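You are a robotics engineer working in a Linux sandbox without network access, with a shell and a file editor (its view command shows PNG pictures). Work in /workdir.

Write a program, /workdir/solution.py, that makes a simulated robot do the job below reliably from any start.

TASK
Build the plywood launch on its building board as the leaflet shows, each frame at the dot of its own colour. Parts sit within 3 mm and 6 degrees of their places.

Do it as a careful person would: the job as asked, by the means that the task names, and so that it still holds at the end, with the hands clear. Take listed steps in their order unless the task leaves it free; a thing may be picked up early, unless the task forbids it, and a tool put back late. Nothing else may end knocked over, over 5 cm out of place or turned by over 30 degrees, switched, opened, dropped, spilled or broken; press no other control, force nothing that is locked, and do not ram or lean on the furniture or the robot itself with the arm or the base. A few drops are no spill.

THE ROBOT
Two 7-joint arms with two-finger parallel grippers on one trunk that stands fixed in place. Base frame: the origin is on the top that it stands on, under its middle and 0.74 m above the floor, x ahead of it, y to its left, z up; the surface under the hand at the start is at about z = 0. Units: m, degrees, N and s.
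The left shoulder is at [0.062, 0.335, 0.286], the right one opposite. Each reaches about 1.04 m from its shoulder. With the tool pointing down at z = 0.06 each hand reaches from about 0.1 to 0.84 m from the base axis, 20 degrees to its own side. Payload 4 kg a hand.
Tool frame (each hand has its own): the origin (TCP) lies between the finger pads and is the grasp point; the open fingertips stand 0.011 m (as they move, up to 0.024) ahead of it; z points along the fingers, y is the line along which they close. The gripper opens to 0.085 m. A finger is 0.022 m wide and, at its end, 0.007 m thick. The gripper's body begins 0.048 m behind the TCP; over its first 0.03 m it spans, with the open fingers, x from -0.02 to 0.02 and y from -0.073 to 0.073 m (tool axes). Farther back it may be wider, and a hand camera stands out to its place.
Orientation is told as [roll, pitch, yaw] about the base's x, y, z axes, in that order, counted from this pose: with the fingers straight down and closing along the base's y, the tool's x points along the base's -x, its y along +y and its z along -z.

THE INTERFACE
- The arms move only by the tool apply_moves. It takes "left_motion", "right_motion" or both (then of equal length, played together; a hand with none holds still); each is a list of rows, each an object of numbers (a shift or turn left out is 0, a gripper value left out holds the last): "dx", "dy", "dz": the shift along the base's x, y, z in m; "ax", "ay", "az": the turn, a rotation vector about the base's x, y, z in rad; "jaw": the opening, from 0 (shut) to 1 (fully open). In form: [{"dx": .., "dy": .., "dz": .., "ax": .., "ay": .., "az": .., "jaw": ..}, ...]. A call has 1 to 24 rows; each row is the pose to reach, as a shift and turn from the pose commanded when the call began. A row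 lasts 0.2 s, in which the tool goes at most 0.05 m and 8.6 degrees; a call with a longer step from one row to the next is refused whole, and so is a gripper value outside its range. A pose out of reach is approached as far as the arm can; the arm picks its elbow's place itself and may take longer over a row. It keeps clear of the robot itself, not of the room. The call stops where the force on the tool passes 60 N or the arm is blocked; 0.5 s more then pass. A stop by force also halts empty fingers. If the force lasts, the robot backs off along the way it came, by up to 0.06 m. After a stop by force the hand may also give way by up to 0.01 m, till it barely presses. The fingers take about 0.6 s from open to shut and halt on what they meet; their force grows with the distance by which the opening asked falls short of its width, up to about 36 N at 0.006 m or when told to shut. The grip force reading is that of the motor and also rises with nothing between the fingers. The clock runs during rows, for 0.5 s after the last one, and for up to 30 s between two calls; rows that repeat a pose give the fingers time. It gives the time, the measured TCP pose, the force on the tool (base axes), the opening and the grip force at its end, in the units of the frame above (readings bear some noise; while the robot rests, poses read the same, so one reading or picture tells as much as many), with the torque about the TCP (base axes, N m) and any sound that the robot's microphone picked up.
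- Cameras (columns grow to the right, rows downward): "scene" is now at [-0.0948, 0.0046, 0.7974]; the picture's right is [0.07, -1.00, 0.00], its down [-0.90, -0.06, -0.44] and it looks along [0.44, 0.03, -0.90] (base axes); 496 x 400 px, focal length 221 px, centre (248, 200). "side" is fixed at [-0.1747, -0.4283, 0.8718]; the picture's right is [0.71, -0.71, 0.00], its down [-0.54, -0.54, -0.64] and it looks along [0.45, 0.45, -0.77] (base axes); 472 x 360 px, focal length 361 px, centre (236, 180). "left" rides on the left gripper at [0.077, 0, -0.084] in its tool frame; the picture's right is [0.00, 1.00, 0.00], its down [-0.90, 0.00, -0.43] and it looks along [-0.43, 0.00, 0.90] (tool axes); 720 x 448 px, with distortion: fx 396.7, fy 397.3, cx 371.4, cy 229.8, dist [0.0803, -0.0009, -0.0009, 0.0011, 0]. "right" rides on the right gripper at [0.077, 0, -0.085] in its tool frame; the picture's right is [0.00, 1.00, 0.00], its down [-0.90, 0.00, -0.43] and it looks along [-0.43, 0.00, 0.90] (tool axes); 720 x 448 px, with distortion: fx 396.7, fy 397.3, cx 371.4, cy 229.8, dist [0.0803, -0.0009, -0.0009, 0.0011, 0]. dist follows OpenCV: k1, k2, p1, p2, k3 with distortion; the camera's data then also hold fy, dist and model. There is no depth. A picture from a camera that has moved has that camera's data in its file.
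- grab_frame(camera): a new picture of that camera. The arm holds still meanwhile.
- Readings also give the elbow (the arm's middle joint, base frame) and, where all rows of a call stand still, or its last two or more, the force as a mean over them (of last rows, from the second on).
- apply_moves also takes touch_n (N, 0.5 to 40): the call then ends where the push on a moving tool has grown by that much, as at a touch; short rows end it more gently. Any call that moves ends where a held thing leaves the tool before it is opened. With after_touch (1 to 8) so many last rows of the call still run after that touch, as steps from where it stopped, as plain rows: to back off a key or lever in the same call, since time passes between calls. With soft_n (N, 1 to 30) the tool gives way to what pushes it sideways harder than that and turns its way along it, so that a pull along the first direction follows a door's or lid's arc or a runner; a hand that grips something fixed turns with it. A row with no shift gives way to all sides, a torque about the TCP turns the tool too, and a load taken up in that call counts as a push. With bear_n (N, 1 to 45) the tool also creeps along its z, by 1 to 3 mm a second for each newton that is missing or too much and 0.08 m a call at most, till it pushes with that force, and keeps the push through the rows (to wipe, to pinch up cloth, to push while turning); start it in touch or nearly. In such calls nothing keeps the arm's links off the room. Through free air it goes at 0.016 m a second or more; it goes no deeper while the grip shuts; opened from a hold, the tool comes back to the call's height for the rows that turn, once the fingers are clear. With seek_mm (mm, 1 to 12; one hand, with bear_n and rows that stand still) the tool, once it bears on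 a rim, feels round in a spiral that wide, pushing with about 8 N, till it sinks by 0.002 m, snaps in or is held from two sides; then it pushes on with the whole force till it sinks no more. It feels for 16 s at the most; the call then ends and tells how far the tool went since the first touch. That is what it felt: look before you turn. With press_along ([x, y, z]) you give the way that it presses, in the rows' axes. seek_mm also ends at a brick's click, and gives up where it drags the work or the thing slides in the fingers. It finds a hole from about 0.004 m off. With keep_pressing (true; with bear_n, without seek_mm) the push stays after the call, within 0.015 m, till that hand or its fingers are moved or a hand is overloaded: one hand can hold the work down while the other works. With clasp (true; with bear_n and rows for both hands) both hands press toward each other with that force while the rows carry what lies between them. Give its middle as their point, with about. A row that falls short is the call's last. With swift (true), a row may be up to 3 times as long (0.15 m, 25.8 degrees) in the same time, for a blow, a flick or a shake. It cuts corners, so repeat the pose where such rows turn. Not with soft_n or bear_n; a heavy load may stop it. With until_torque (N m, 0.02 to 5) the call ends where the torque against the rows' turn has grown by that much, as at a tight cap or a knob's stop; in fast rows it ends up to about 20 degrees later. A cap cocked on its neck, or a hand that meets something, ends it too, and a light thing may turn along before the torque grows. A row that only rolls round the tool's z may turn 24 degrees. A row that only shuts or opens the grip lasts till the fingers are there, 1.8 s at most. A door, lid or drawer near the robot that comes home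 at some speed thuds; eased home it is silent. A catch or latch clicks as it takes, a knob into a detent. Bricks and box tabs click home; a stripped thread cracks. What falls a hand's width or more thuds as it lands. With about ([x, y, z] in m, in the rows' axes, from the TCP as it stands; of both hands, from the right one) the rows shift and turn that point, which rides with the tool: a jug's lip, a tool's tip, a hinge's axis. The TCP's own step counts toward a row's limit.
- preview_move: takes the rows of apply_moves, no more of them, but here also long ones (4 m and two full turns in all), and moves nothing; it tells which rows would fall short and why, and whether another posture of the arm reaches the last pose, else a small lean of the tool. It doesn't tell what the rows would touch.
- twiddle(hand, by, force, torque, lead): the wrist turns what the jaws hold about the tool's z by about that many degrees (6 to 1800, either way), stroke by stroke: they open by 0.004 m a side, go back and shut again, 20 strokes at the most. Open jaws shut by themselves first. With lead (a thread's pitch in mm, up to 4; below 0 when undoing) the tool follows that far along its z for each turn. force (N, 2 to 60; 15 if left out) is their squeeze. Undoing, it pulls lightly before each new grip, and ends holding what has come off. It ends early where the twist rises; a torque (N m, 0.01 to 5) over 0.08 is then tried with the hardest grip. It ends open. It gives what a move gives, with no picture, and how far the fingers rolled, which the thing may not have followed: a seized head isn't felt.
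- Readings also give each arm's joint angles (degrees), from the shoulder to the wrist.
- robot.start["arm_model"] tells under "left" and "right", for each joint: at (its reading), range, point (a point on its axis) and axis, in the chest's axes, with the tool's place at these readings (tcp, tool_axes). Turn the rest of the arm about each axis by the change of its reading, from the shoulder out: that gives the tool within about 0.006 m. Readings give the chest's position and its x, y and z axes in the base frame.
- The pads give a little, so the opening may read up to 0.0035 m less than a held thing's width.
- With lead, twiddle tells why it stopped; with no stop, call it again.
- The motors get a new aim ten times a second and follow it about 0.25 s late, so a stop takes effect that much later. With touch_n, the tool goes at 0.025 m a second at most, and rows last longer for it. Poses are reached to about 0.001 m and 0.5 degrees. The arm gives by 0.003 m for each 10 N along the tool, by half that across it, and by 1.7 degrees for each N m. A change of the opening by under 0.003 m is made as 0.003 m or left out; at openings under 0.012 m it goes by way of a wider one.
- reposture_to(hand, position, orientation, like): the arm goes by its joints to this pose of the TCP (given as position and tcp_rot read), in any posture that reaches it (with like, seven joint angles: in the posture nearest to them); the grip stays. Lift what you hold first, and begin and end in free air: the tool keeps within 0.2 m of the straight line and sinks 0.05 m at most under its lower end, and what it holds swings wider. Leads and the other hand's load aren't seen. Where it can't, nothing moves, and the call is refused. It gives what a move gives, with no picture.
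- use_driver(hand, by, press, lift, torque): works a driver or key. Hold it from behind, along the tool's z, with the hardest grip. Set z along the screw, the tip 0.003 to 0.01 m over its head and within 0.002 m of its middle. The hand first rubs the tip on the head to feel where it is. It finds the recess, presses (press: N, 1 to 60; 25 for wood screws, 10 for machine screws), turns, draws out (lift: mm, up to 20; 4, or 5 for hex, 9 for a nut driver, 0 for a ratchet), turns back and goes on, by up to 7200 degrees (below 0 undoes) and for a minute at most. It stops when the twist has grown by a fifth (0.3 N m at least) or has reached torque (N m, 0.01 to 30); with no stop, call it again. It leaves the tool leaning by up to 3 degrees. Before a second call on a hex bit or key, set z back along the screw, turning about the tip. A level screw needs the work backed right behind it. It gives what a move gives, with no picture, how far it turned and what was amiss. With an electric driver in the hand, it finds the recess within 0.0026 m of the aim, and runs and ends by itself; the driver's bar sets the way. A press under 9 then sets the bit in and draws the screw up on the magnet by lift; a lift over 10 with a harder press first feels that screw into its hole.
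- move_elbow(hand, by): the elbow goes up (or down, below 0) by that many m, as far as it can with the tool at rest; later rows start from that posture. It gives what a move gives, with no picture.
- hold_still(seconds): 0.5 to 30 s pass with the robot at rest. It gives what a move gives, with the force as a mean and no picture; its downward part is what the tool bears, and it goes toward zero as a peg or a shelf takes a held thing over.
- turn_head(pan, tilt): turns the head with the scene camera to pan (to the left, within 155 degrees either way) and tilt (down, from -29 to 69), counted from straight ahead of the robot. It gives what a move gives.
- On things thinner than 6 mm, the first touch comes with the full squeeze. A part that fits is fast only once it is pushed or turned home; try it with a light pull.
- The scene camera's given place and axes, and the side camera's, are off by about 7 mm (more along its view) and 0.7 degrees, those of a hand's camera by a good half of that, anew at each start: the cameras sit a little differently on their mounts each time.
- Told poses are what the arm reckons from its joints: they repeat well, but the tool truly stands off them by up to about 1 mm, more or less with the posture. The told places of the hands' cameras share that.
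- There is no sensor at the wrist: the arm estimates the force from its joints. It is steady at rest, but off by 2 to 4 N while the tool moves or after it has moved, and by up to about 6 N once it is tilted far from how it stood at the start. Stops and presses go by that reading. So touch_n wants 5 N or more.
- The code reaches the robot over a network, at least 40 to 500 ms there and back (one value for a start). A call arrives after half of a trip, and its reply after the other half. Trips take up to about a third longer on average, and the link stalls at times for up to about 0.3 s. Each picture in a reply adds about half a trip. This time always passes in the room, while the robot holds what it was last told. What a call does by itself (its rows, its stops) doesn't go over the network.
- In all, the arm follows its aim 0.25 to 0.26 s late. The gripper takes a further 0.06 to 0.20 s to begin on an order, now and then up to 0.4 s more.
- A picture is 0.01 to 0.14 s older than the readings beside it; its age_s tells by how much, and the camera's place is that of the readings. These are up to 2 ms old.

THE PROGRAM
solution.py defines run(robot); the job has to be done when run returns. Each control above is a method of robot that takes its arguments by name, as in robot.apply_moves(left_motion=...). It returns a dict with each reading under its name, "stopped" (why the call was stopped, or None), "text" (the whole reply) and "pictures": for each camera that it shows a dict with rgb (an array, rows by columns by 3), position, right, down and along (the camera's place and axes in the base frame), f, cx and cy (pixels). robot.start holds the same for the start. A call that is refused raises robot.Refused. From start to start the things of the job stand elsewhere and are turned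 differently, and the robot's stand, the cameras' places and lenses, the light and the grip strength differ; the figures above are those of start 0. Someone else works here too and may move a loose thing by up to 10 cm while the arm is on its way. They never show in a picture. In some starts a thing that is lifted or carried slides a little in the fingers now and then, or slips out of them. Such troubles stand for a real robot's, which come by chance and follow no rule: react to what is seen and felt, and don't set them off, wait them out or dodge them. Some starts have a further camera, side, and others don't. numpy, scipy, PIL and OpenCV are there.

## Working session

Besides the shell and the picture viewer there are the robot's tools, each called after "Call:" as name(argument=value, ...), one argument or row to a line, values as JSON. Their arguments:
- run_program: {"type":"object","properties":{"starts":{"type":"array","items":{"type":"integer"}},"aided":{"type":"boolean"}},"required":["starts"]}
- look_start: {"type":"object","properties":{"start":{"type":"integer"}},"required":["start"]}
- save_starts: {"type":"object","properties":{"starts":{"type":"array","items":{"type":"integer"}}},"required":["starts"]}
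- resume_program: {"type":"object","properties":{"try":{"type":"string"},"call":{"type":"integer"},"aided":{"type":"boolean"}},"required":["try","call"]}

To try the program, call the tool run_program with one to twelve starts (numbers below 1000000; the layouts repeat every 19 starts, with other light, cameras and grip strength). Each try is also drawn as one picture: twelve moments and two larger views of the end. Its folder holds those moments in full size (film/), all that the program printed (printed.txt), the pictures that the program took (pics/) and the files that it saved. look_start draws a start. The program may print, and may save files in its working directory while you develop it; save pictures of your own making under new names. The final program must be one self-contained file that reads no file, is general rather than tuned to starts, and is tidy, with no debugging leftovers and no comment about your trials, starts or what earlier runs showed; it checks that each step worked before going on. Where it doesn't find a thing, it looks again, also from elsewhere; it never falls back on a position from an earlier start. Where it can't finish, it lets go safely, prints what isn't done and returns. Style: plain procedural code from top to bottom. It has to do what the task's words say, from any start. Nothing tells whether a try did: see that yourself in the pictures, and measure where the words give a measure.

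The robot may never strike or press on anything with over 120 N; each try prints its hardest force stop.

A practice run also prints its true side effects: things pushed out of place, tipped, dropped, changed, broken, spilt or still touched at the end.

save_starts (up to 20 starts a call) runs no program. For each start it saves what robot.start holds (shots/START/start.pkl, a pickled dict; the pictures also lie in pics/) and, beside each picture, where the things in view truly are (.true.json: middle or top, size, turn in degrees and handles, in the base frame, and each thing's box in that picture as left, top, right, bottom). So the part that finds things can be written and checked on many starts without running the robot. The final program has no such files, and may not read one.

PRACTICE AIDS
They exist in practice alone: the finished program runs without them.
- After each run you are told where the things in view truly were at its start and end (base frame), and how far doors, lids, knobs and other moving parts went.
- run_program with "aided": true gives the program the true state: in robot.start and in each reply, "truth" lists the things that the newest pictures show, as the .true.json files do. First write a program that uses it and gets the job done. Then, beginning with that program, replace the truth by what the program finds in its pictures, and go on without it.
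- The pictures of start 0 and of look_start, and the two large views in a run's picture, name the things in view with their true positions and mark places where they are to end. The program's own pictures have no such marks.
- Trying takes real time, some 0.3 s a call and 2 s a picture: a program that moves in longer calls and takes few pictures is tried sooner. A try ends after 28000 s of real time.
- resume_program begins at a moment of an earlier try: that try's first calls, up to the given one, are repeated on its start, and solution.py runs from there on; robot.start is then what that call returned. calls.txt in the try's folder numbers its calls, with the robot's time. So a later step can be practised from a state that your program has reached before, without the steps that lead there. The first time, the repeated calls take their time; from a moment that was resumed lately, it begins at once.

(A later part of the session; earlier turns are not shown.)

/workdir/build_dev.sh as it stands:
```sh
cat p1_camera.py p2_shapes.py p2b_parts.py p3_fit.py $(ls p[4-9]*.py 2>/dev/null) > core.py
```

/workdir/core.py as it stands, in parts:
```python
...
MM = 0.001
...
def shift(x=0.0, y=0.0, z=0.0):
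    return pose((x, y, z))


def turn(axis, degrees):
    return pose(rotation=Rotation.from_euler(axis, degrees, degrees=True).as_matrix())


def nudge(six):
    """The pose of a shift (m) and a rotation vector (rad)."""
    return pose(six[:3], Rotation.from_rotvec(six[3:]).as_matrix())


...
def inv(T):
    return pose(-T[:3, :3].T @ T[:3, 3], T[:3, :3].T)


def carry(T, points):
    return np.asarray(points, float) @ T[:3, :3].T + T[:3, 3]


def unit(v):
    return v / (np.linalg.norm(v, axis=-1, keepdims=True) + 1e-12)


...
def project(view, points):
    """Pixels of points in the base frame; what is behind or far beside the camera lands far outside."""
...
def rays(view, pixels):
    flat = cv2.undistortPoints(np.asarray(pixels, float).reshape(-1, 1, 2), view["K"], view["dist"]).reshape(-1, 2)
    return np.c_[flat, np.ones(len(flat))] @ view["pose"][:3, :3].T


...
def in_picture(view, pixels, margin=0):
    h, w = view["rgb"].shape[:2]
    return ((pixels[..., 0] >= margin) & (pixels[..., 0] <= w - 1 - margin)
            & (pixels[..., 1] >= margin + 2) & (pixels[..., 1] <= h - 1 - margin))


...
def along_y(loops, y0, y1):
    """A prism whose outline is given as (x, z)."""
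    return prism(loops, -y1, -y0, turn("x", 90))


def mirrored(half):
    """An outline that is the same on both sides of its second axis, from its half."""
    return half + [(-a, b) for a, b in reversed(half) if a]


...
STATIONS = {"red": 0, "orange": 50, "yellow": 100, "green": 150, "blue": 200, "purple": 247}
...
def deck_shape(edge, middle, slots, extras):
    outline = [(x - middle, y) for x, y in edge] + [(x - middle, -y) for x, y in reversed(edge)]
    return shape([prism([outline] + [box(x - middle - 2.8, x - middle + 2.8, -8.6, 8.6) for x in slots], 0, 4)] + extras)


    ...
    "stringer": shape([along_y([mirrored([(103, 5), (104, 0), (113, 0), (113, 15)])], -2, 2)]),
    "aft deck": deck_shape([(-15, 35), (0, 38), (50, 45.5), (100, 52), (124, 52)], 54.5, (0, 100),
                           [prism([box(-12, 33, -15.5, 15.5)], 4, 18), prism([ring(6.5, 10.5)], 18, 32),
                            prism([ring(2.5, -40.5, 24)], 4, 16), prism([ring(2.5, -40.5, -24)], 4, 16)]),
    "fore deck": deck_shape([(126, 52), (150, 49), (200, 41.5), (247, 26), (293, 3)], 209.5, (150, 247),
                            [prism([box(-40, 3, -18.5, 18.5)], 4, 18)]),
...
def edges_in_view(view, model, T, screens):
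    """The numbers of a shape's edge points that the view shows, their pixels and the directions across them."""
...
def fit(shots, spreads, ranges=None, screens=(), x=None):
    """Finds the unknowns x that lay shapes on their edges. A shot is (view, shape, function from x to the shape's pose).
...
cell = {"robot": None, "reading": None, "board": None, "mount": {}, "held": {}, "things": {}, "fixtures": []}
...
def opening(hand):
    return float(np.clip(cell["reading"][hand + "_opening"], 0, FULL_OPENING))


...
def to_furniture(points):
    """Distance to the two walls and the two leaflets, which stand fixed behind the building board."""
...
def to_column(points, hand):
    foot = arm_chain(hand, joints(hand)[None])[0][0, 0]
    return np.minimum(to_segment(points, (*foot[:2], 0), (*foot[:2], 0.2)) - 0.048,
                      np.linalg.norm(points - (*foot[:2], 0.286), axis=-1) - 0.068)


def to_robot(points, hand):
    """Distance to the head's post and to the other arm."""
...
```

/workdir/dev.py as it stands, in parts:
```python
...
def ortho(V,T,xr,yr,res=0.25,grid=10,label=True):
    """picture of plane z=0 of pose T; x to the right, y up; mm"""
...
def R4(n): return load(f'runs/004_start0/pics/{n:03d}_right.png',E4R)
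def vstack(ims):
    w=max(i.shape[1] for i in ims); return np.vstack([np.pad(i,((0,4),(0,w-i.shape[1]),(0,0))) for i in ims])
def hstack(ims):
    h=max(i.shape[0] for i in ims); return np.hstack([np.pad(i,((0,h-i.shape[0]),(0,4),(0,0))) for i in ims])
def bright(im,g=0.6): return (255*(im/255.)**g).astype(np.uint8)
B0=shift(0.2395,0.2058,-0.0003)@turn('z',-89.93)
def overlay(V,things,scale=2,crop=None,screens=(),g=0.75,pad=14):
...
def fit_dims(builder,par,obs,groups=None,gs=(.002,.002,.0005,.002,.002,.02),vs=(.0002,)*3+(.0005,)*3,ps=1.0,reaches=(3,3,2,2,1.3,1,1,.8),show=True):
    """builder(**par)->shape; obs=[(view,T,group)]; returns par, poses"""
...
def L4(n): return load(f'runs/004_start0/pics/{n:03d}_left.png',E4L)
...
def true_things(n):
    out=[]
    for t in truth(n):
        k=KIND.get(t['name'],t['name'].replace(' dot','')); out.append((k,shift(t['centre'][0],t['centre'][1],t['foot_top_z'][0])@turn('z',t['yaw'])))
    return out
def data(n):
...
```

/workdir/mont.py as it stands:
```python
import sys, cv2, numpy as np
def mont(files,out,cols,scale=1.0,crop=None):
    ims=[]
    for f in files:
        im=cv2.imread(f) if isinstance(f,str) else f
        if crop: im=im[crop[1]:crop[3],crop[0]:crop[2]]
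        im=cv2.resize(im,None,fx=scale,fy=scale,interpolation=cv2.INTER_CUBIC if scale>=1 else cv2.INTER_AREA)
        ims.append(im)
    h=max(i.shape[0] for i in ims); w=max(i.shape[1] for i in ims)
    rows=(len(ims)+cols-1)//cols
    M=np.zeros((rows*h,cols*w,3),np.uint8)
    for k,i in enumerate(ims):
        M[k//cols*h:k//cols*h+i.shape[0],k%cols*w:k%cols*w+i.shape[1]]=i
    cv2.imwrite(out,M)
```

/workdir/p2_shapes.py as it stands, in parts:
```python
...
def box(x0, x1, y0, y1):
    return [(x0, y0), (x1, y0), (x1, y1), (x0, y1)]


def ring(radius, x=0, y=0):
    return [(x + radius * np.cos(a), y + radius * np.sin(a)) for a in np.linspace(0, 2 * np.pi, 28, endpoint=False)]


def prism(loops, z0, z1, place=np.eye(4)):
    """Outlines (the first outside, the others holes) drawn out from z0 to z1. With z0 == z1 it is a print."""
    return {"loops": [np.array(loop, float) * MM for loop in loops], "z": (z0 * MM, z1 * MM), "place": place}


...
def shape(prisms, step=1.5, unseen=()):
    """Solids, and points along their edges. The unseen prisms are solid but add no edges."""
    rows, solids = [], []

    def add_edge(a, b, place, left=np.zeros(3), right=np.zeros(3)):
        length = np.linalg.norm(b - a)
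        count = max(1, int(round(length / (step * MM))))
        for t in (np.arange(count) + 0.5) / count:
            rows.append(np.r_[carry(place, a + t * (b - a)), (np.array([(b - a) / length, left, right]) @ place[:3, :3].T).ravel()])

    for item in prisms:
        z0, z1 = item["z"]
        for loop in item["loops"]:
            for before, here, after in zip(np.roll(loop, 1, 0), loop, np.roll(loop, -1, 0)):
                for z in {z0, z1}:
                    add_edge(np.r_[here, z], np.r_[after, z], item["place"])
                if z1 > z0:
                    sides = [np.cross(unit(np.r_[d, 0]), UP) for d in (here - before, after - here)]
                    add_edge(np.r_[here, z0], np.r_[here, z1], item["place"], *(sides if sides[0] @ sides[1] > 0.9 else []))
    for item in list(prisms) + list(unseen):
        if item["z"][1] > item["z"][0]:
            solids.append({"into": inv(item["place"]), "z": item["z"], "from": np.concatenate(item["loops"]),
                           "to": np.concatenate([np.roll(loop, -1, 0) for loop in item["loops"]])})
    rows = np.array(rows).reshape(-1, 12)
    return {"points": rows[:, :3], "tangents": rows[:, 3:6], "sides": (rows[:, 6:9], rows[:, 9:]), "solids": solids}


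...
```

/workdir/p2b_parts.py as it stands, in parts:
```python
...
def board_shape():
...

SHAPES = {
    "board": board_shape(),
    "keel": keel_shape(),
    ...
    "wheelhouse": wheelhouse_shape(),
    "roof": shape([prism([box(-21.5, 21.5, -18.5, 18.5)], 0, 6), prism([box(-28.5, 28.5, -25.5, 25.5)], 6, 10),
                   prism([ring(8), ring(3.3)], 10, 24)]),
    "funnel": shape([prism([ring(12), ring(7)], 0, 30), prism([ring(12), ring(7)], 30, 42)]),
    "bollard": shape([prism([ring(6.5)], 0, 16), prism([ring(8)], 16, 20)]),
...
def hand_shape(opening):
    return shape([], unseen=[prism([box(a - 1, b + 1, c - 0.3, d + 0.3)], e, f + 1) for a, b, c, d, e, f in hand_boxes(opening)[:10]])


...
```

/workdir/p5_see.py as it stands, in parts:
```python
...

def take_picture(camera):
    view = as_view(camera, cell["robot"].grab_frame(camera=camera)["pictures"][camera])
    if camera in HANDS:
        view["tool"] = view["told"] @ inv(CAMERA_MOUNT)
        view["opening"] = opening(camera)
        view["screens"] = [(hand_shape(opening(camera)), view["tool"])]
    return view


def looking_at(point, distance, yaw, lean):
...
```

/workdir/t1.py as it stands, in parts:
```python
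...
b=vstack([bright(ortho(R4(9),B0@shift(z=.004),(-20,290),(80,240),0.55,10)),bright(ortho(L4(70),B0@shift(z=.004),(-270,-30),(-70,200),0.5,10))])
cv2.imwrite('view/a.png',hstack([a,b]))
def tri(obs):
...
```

```bash
cd /workdir && python3 - <<'EOF'
s=open('p2_shapes.py').read()
s=s.replace('''            solids.append({"into": inv(item["place"]), "z": item["z"], "from": np.concatenate(item["loops"]),
                           "to": np.concatenate([np.roll(loop, -1, 0) for loop in item["loops"]])})''',
'''            solids.append({"into": inv(item["place"]), "z": item["z"], "from": np.concatenate(item["loops"]),
                           "to": np.concatenate([np.roll(loop, -1, 0) for loop in item["loops"]]),
                           "faces": [[carry(item["place"], np.c_[loop, np.full(len(loop), z)]) for loop in item["loops"]] for z in item["z"]]})''')
s+='''

def paint(mask, solids, to_pixels):
    """Fills the outlines of solids in a mask."""
    for solid in solids:
        lower, upper = [[np.round(to_pixels(loop) * 8).astype(np.int32) for loop in face] for face in solid["faces"]]
        if min(loop.min() for loop in lower + upper) > -9999 * 8:
            for face in (lower, upper):
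                cv2.fillPoly(mask, face, 1, shift=3)
            for a, b in zip(lower, upper):
                for side in np.stack([a, b, np.roll(b, 1, 0), np.roll(a, 1, 0)], 1):
                    cv2.fillConvexPoly(mask, side, 1, shift=3)
    return mask


def silhouette(view, things):
    mask = np.zeros(view["rgb"].shape[:2], np.uint8)
    for model, T in things:
        paint(mask, model["solids"], lambda points: project(view, carry(T, points)))
    return mask


def grown(mask, pixels):
    return cv2.dilate(mask, cv2.getStructuringElement(cv2.MORPH_ELLIPSE, (2 * pixels + 1,) * 2))
'''
open('p2_shapes.py','w').write(s)

s=open('p2b_parts.py').read()
s=s.replace('''SHAPES = {
    "board": board_shape(),''','''def keel_rack_shape():
    return shape([prism([box(-110, 110, -60, 60)], 0, 4)]
                 + [prism([box(x - 8, x + 8, y + s * 2.8, y + s * 6.6)], 4, 22) for x in (-80, 80) for y in (-45, 0, 45) for s in (1, -1)], 2.5)


def frame_rack_shape():
    return shape([prism([box(-74, 74, -94.5, 94.5)], 0, 4)]
                 + [prism([box(x + s * 3.5, x + s * 6.7, y - 22, y + 22)], 4, 14) for x in (-52.5, 0, 52.5) for y in (-65, 65) for s in (1, -1)], 2.5)


SHAPES = {
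    "board": board_shape(),
    "keel rack": keel_rack_shape(),
    "frame rack": frame_rack_shape(),
    "mast stand": shape([prism([ring(14)], 0, 4), prism([ring(7)], 4, 22)]),''')
s=s.replace('''shape([prism([box(-21.5, 21.5, -18.5, 18.5)], 0, 6), prism([box(-28.5, 28.5, -25.5, 25.5)], 6, 10),''','''shape([prism([box(-28.5, 28.5, -25.5, 25.5)], 6, 10), prism([box(-21.5, 21.5, -18.5, 18.5)], 0, 6),''')
s=s.replace('''shape([prism([ring(12), ring(7)], 0, 30), prism([ring(12), ring(7)], 30, 42)])''','''shape([prism([ring(12), ring(7)], 0, 42), prism([ring(12)], 30, 30)])''')
open('p2b_parts.py','w').write(s)

s=open('p5_see.py').read()
s=s.replace('''        view["screens"] = [(hand_shape(opening(camera)), view["tool"])]
    return view
''','''        view["screens"] = [(hand_shape(opening(camera)), view["tool"])]
        view["blocked"] = blocked_pixels(view)
    return view
''')
s=s.replace('''def take_picture(camera):''','''def blocked_pixels(view):
    """Where a hand's picture shows the robot, a wall or a leaflet instead of the bench."""
    hand, eye = view["camera"], view["pose"][:3, 3]
    h, w = view["rgb"].shape[:2]
    d = unit(rays(view, np.stack(np.meshgrid(np.arange(4, w, 8), np.arange(4, h, 8)), -1)))
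    end = np.minimum(eye[2] / np.maximum(-d[:, 2], 1e-3), 1.0)
    far, hit = np.full(len(d), 0.05), end > 0.99
    for _ in range(30):
        points = eye + far[:, None] * d
        room = np.minimum(np.minimum(to_furniture(points), to_robot(points, hand)), to_column(points, hand))
        hit |= room < 0.001
        far = np.minimum(far + np.maximum(room, 0.006), end)
    mask = cv2.resize(hit.reshape(-1, len(range(4, w, 8))).astype(np.uint8), (w, h), interpolation=cv2.INTER_NEAREST)
    return grown(mask | silhouette(view, view["screens"]), 3)


def take_picture(camera):''')
open('p5_see.py','w').write(s)
EOF
cat > t3.py <<'EOF'
from dev import *
def bol(r,h,r2,h2): return shape([prism([ring(r)],0,h),prism([ring(r2)],h,h2)],.7)
BOL={32:[(371,174),(347,102)],33:[(32,247),(263,256)],36:[(262,100),(330,-97)],29:[(271,159),(366,-53)]}
ims=[];obs=[];g=0
for n in BOL:
    log=data(n)
    for p in BOL[n]:
        T=cell['board']@shift(p[0]*MM,p[1]*MM); M=bol(6.5,12,7.5,16)
        Vs=[V for V in log if len(edges_in_view(V,M,T,[])[0])>60]
        x,q,c=fit([(V,M,lambda x:T@shift(*x)) for V in Vs],[.005]*2,[.006]*2); T=T@shift(*x)
        obs+=[(V,T,g) for V in Vs]; g+=1
p,Ts=fit_dims(bol,dict(r=6.5,h=12,r2=7.5,h2=16),obs,gs=(.002,.002,.0002,1e-5,1e-5,1e-5),vs=(.0005,)*3+(1e-5,)*3,ps=3)
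for (V,_,g),T in zip(obs,Ts):
    u,v=project(V,carry(T,[(0,0,.008)]))[0].astype(int)
    if 22<u<700 and 22<v<425: ims.append(cv2.resize(bright(V['rgb'][v-22:v+22,u-22:u+22,::-1],.5),None,fx=4,fy=4,interpolation=cv2.INTER_CUBIC))
for i,(u,v) in ((59,(510,382)),(62,(395,328)),(66,(318,277)),(27,(155,258))):
    ims.append(cv2.resize(bright(R4(i)['rgb'][v-30:v+30,u-30:u+30,::-1],.5),(176,176),interpolation=cv2.INTER_CUBIC))
mont(ims,'view/a.png',9)
EOF
sh build_dev.sh; python3 t3.py | cut -c1-200
```

```text
r=6.53(0.03) h=14.97(0.11) r2=6.92(0.02) h2=14.81(0.11) | inl 0.84
 groups [[-0.1, -0.1, 0.2, 0.0, -0.0, 0.0], [-0.3, -0.3, 0.2, 0.0, -0.0, -0.0], [-0.2, 0.7, 0.1, 0.0, -0.0, 0.0], [0.1, -0.3, 0.2, 0.0, -0.0, -0.0], [0.3, -0.0, 0.2, 0.0, 0.0, 0.0], [0.0, -0.1, 0.0, -
```

View /workdir/view/a.png

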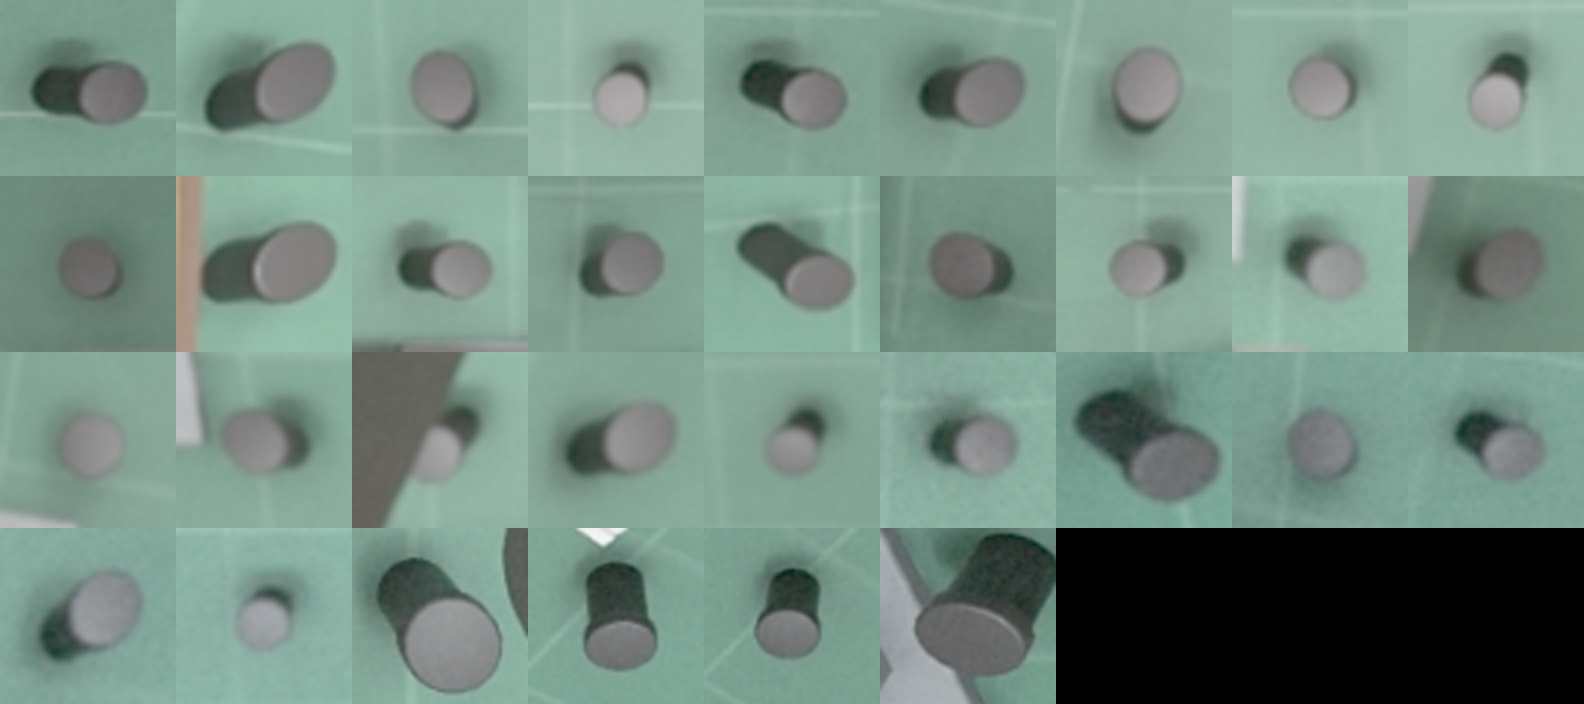

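```bash
cd /workdir && cat > t4.py <<'EOF'
from dev import *
def observations(kind,M,minpts=80,close=True,ns=(1,3,8,24,29,31,32,33,36,37),maxd=.45):
    obs=[];g=0
    sets=[([R4(i) for i in (6,9,13,16,19,23,27,30,34,37,41,44,48,51,55,59,62,66)]+[L4(i) for i in (70,74,78,81)],true_things(0),B0)] if close else []
    for n in ns: sets.append((data(n),true_things(n),cell['board']))
    for log,th,B in sets:
        fx=[(SHAPES['keel rack'],B@shift(.135,.16)),(SHAPES['frame rack'],B@shift(-.1475,.06)),(SHAPES['board'],B)]
        for k,T in th:
            if k!=kind: continue
            scr=[(SHAPES[a],b) for a,b in th if b is not T]+fx
            Vs=[dict(V,screens=scr+[(hand_shape(.085),V['tool'])]) for V in log if np.linalg.norm(V['pose'][:3,3]-T[:3,3])<maxd]
            Vs=[V for V in Vs if len(edges_in_view(V,M,T,[])[0])>minpts]
            if not Vs: continue
            pl=lambda x:T@nudge(np.r_[x[:2],0,0,0,x[2]])
            x,q,c=fit([(V,M,pl) for V in Vs],[.002,.002,.02],[.003,.003,.02])
            if q>.45: obs+=[(V,pl(x),g) for V in Vs]; g+=1
    return obs
def do(kind,b,par,show=4,sc=3,**k):
    obs=observations(kind,b(**par),**k); print(kind,len(obs),end=': ')
    import io,contextlib
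    f=io.StringIO()
    with contextlib.redirect_stdout(f): p,Ts=fit_dims(b,par,obs,gs=(.002,.002,.0001,1e-4,1e-4,.02),vs=(.0004,)*3+(1e-3,)*3,ps=2)
    print(f.getvalue().split('\n')[0])
    order=np.argsort([np.linalg.norm(o[0]['pose'][:3,3]-o[1][:3,3]) for o in obs])[:show]
    return hstack([overlay(obs[i][0],[(b(**p),Ts[i])],sc,'auto',pad=6) for i in order])
def aft(x0,x1,w0,w1,w2,w3,w4,sa,sb,sx,sy,c0,c1,cw,ch,px,pr,ph,bx,by,br,bh):
    return deck_shape([(x0,w0),(0,w1),(50,w2),(100,w3),(x1,w4)],54.5,(),[prism([box(x-54.5-sx,x-54.5+sx,-sy,sy)],4.02,4.02) for x in (sa,sb)]+[prism([box(c0-54.5,c1-54.5,-cw,cw)],4,ch),prism([ring(pr,px-54.5)],ch,ph)]+[prism([ring(br,bx-54.5,s*by)],4,bh) for s in (1,-1)])
def fore(x0,x1,w0,w1,w2,w3,w4,sa,sb,sx,sy,c0,c1,cw,ch):
    return deck_shape([(x0,w0),(150,w1),(200,w2),(247,w3),(x1,w4)],209.5,(),[prism([box(x-209.5-sx,x-209.5+sx,-sy,sy)],4.02,4.02) for x in (sa,sb)]+[prism([box(c0-209.5,c1-209.5,-cw,cw)],4,ch)])
if __name__=='__main__':
    a=do('aft deck',aft,dict(x0=-15,x1=124,w0=35,w1=38,w2=45.5,w3=52,w4=52,sa=0,sb=100,sx=2.8,sy=8.6,c0=42.5,c1=87.5,cw=15.5,ch=18,px=65,pr=6.5,ph=32,bx=14,by=24,br=2.5,bh=15),2,2.6,ns=(1,3,24,31,33,36))
    b=do('fore deck',fore,dict(x0=126,x1=293,w0=52,w1=49,w2=41.5,w3=26,w4=3,sa=150,sb=247,sx=2.8,sy=8.6,c0=169.5,c1=212.5,cw=18.5,ch=18),2,2.6)
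    cv2.imwrite('view/a.png',vstack([a,b]))
EOF
python3 t4.py
```

```text
aft deck 19: x0=-15.25(0.44) x1=124.18(0.44) w0=35.13(0.07) w1=37.54(0.08) w2=45.66(0.08) w3=52.11(0.06) w4=52.18(0.10) sa=-0.16(0.44) sb=100.05(0.44) sx=2.89(0.03) sy=8.74(0.05) c0=42.14(0.44) c1=87.85(0.44) cw=15.88(0.03) ch=16.39(0.10) px=65.03(0.45) pr=5.17(0.06) ph=29.50(0.32) bx=14.89(0.44) by=24.09(0.04) br=2.42(0.03) bh=15.17(0.10) | inl 0.91
fore deck 10: x0=126.01(0.37) x1=293.74(0.40) w0=52.46(0.12) w1=50.38(0.08) w2=42.86(0.10) w3=27.48(0.17) w4=3.24(0.13) sa=150.31(0.37) sb=247.40(0.37) sx=2.77(0.05) sy=8.84(0.10) c0=170.44(0.37) c1=212.14(0.37) cw=18.09(0.05) ch=15.58(0.49) | inl 0.96
```

View /workdir/view/a.png

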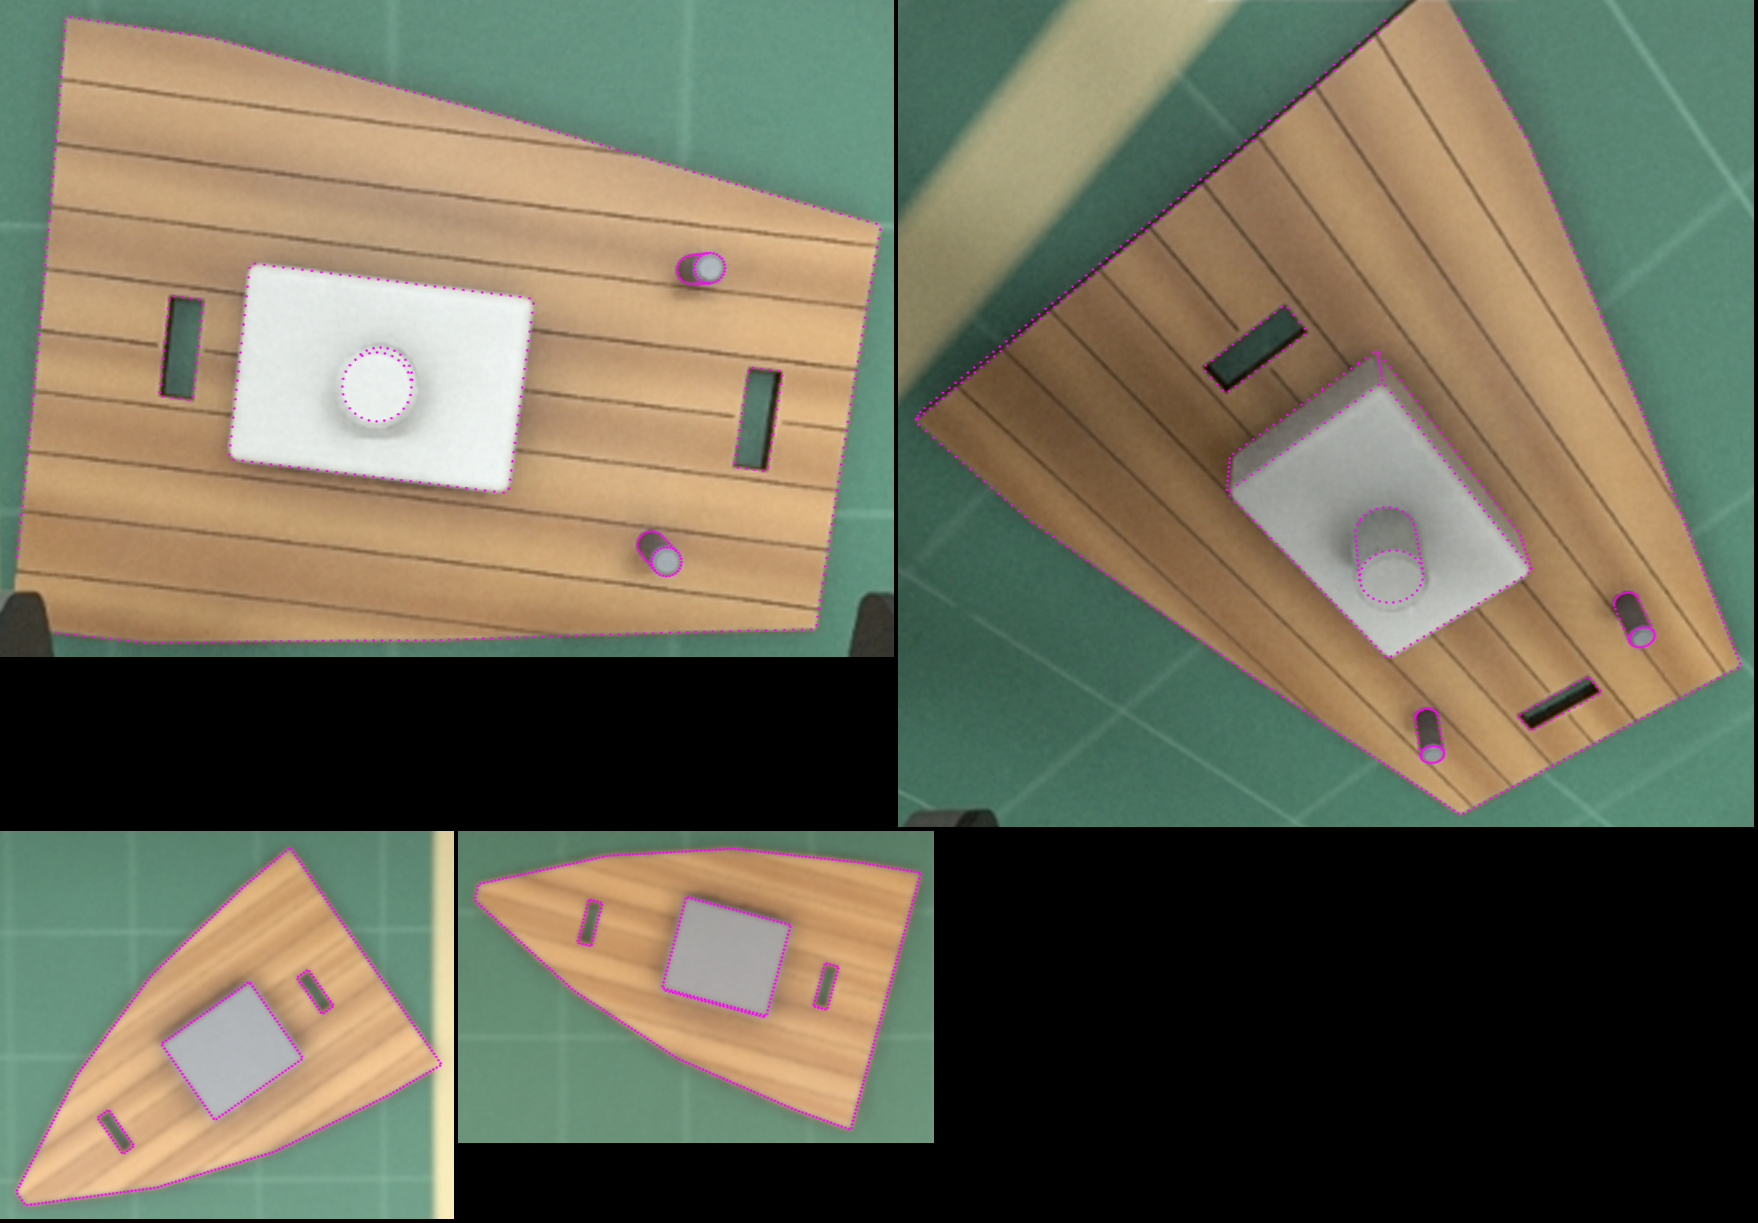

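```bash
cd /workdir && cat > t3.py <<'EOF'
from t4 import *
def keel(x0,x1,x2,x3,x4,h,d,g,f,fz,t):
    top=[]
    for x in reversed(STATIONS.values()): top+=[(x+f,h),(x+g,fz),(x+g,d),(x-g,d),(x-g,fz),(x-f,h)]
    return shape([along_y([[(x-138,z) for x,z in [(x0,0),(x1,0),(x2,62),(x3,62),(x4,h)]+top+[(x0,h)]]],-t,t)],1)
def stri(a,b,h,l,t): return shape([along_y([mirrored([(a,h),(b,0),(l,0),(l,15)])],-t,t)],1)
def wh(a,b,t,h): return shape([prism([box(-a,a,-b,b),box(t-a,a-t,t-b,b-t)],0,h)],1)
def roof(a,b,z0,z1,r,r2,h): return shape([prism([box(-a,a,-b,b)],z0,z1),prism([ring(r),ring(r2)],z1,h)],1)
def fun(r,r2,z,h): return shape([prism([ring(r),ring(r2)],0,h),prism([ring(r)],z,z)],1)
def sad(a,b,h): return shape([prism([box(-a,a,-b,b)],0,h)],1)
a=do('keel',keel,dict(x0=-15,x1=260,x2=291,x3=268,x4=257,h=36,d=18,g=2.2,f=4.7,fz=33.5,t=2),1,2,maxd=.33)
b=do('stringer',stri,dict(a=103,b=104,h=5,l=113,t=2),1,2,maxd=.3)
c=do('wheelhouse',wh,dict(a=25,b=22,t=3,h=44),3,2.5,maxd=.35)
d=do('roof',roof,dict(a=28.5,b=25.5,z0=6,z1=10,r=8,r2=3.3,h=24),3,2.5)
e=do('funnel',fun,dict(r=12,r2=7,z=30,h=42),4,3,maxd=.36)
f=do('saddle',sad,dict(a=20,b=12,h=22),4,3,maxd=.36)
cv2.imwrite('view/a.png',vstack([hstack([a,b]),hstack([c,d]),hstack([e,f])]))
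EOF
python3 t3.py
```

```text
keel 21: x0=-15.02(0.07) x1=260.13(0.12) x2=290.90(0.13) x3=268.95(0.13) x4=256.96(0.14) h=36.20(0.03) d=18.08(0.05) g=2.22(0.01) f=4.06(0.06) fz=33.88(0.09) t=1.95(0.01) | inl 0.91
stringer 37: a=103.22(0.21) b=105.51(0.18) h=4.98(0.03) l=113.03(0.07) t=2.00(0.00) | inl 0.89
wheelhouse 9: a=25.09(0.03) b=22.13(0.03) t=3.22(0.03) h=43.68(0.07) | inl 0.83
roof 9: a=28.28(0.04) b=25.39(0.03) z0=6.80(0.10) z1=10.00(0.00) r=7.64(0.04) r2=3.24(0.05) h=22.55(0.13) | inl 0.87
funnel 3: r=11.87(0.09) r2=6.41(0.23) z=30.05(0.15) h=41.19(0.17) | inl 0.89
saddle 10: a=19.73(0.04) b=11.75(0.03) h=21.65(0.08) | inl 0.83
```

View /workdir/view/a.png

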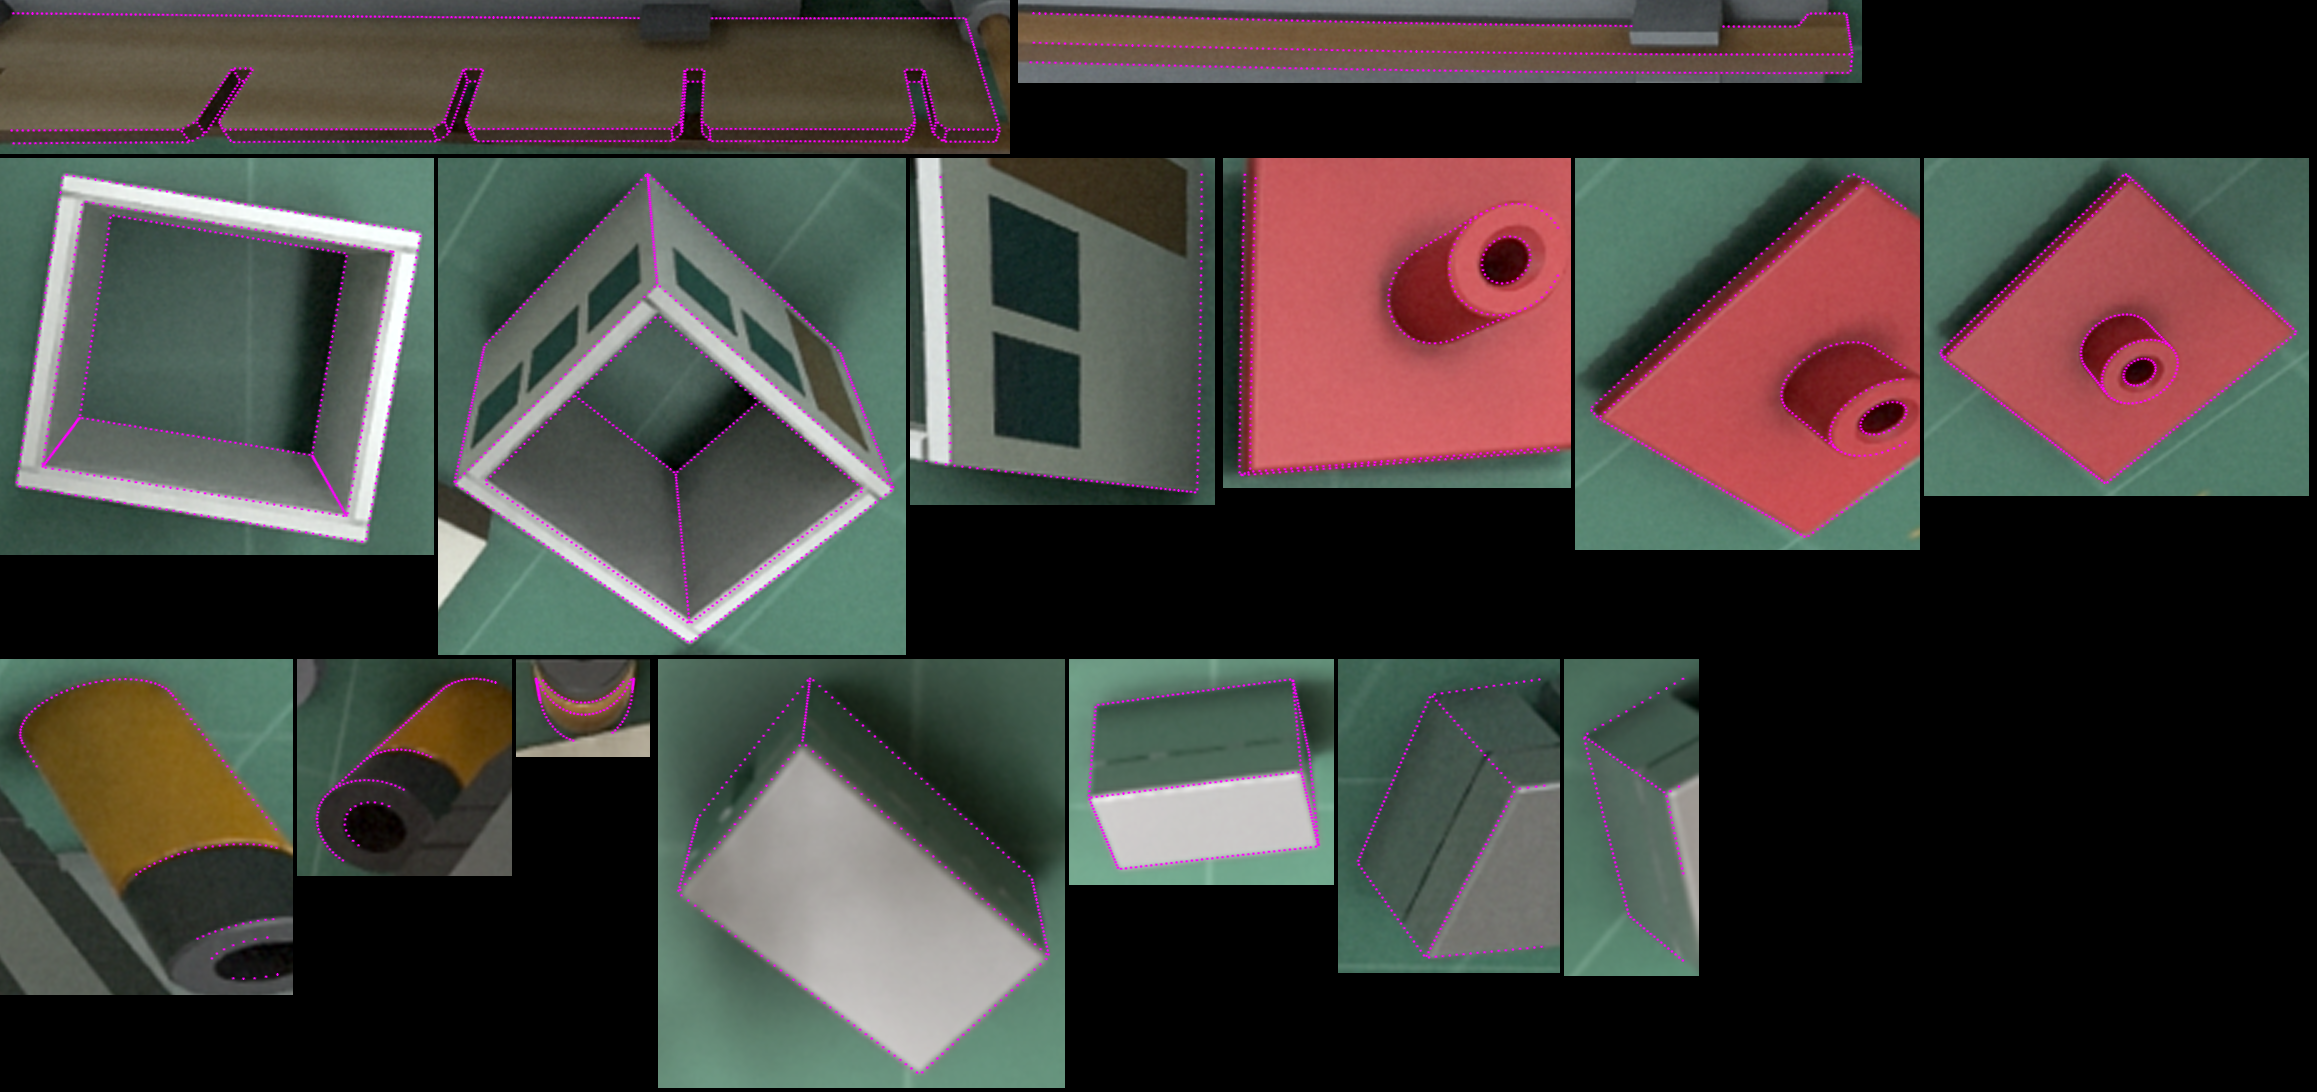

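```bash
cd /workdir && cat > t3.py <<'EOF'
from t4 import *
obs=observations('wheelhouse',SHAPES['wheelhouse'],maxd=.42)
faces={'+x':shift(.025)@turn('z',90)@turn('x',90),'-x':shift(-.025)@turn('z',-90)@turn('x',90),'+y':shift(0,.022)@turn('z',180)@turn('x',90),'-y':shift(0,-.022)@turn('x',90)}
rows=[]
for k,Fc in faces.items():
    sc=[]
    for V,T,g in obs:
        e=carry(inv(T@Fc),V['pose'][:3,3]); sc.append(e[2]/np.linalg.norm(e)**2*in_picture(V,project(V,carry(T@Fc,[(0,.022,0)])),20)[0])
    rows.append(hstack([bright(ortho(obs[i][0],obs[i][1]@Fc,(-28,28),(-2,47),.2,5)) for i in np.argsort(sc)[::-1][:3]]))
cv2.imwrite('view/a.png',vstack([hstack(rows[:2]),hstack(rows[2:])]))
EOF
python3 t3.py
```

```text
(no output)
```

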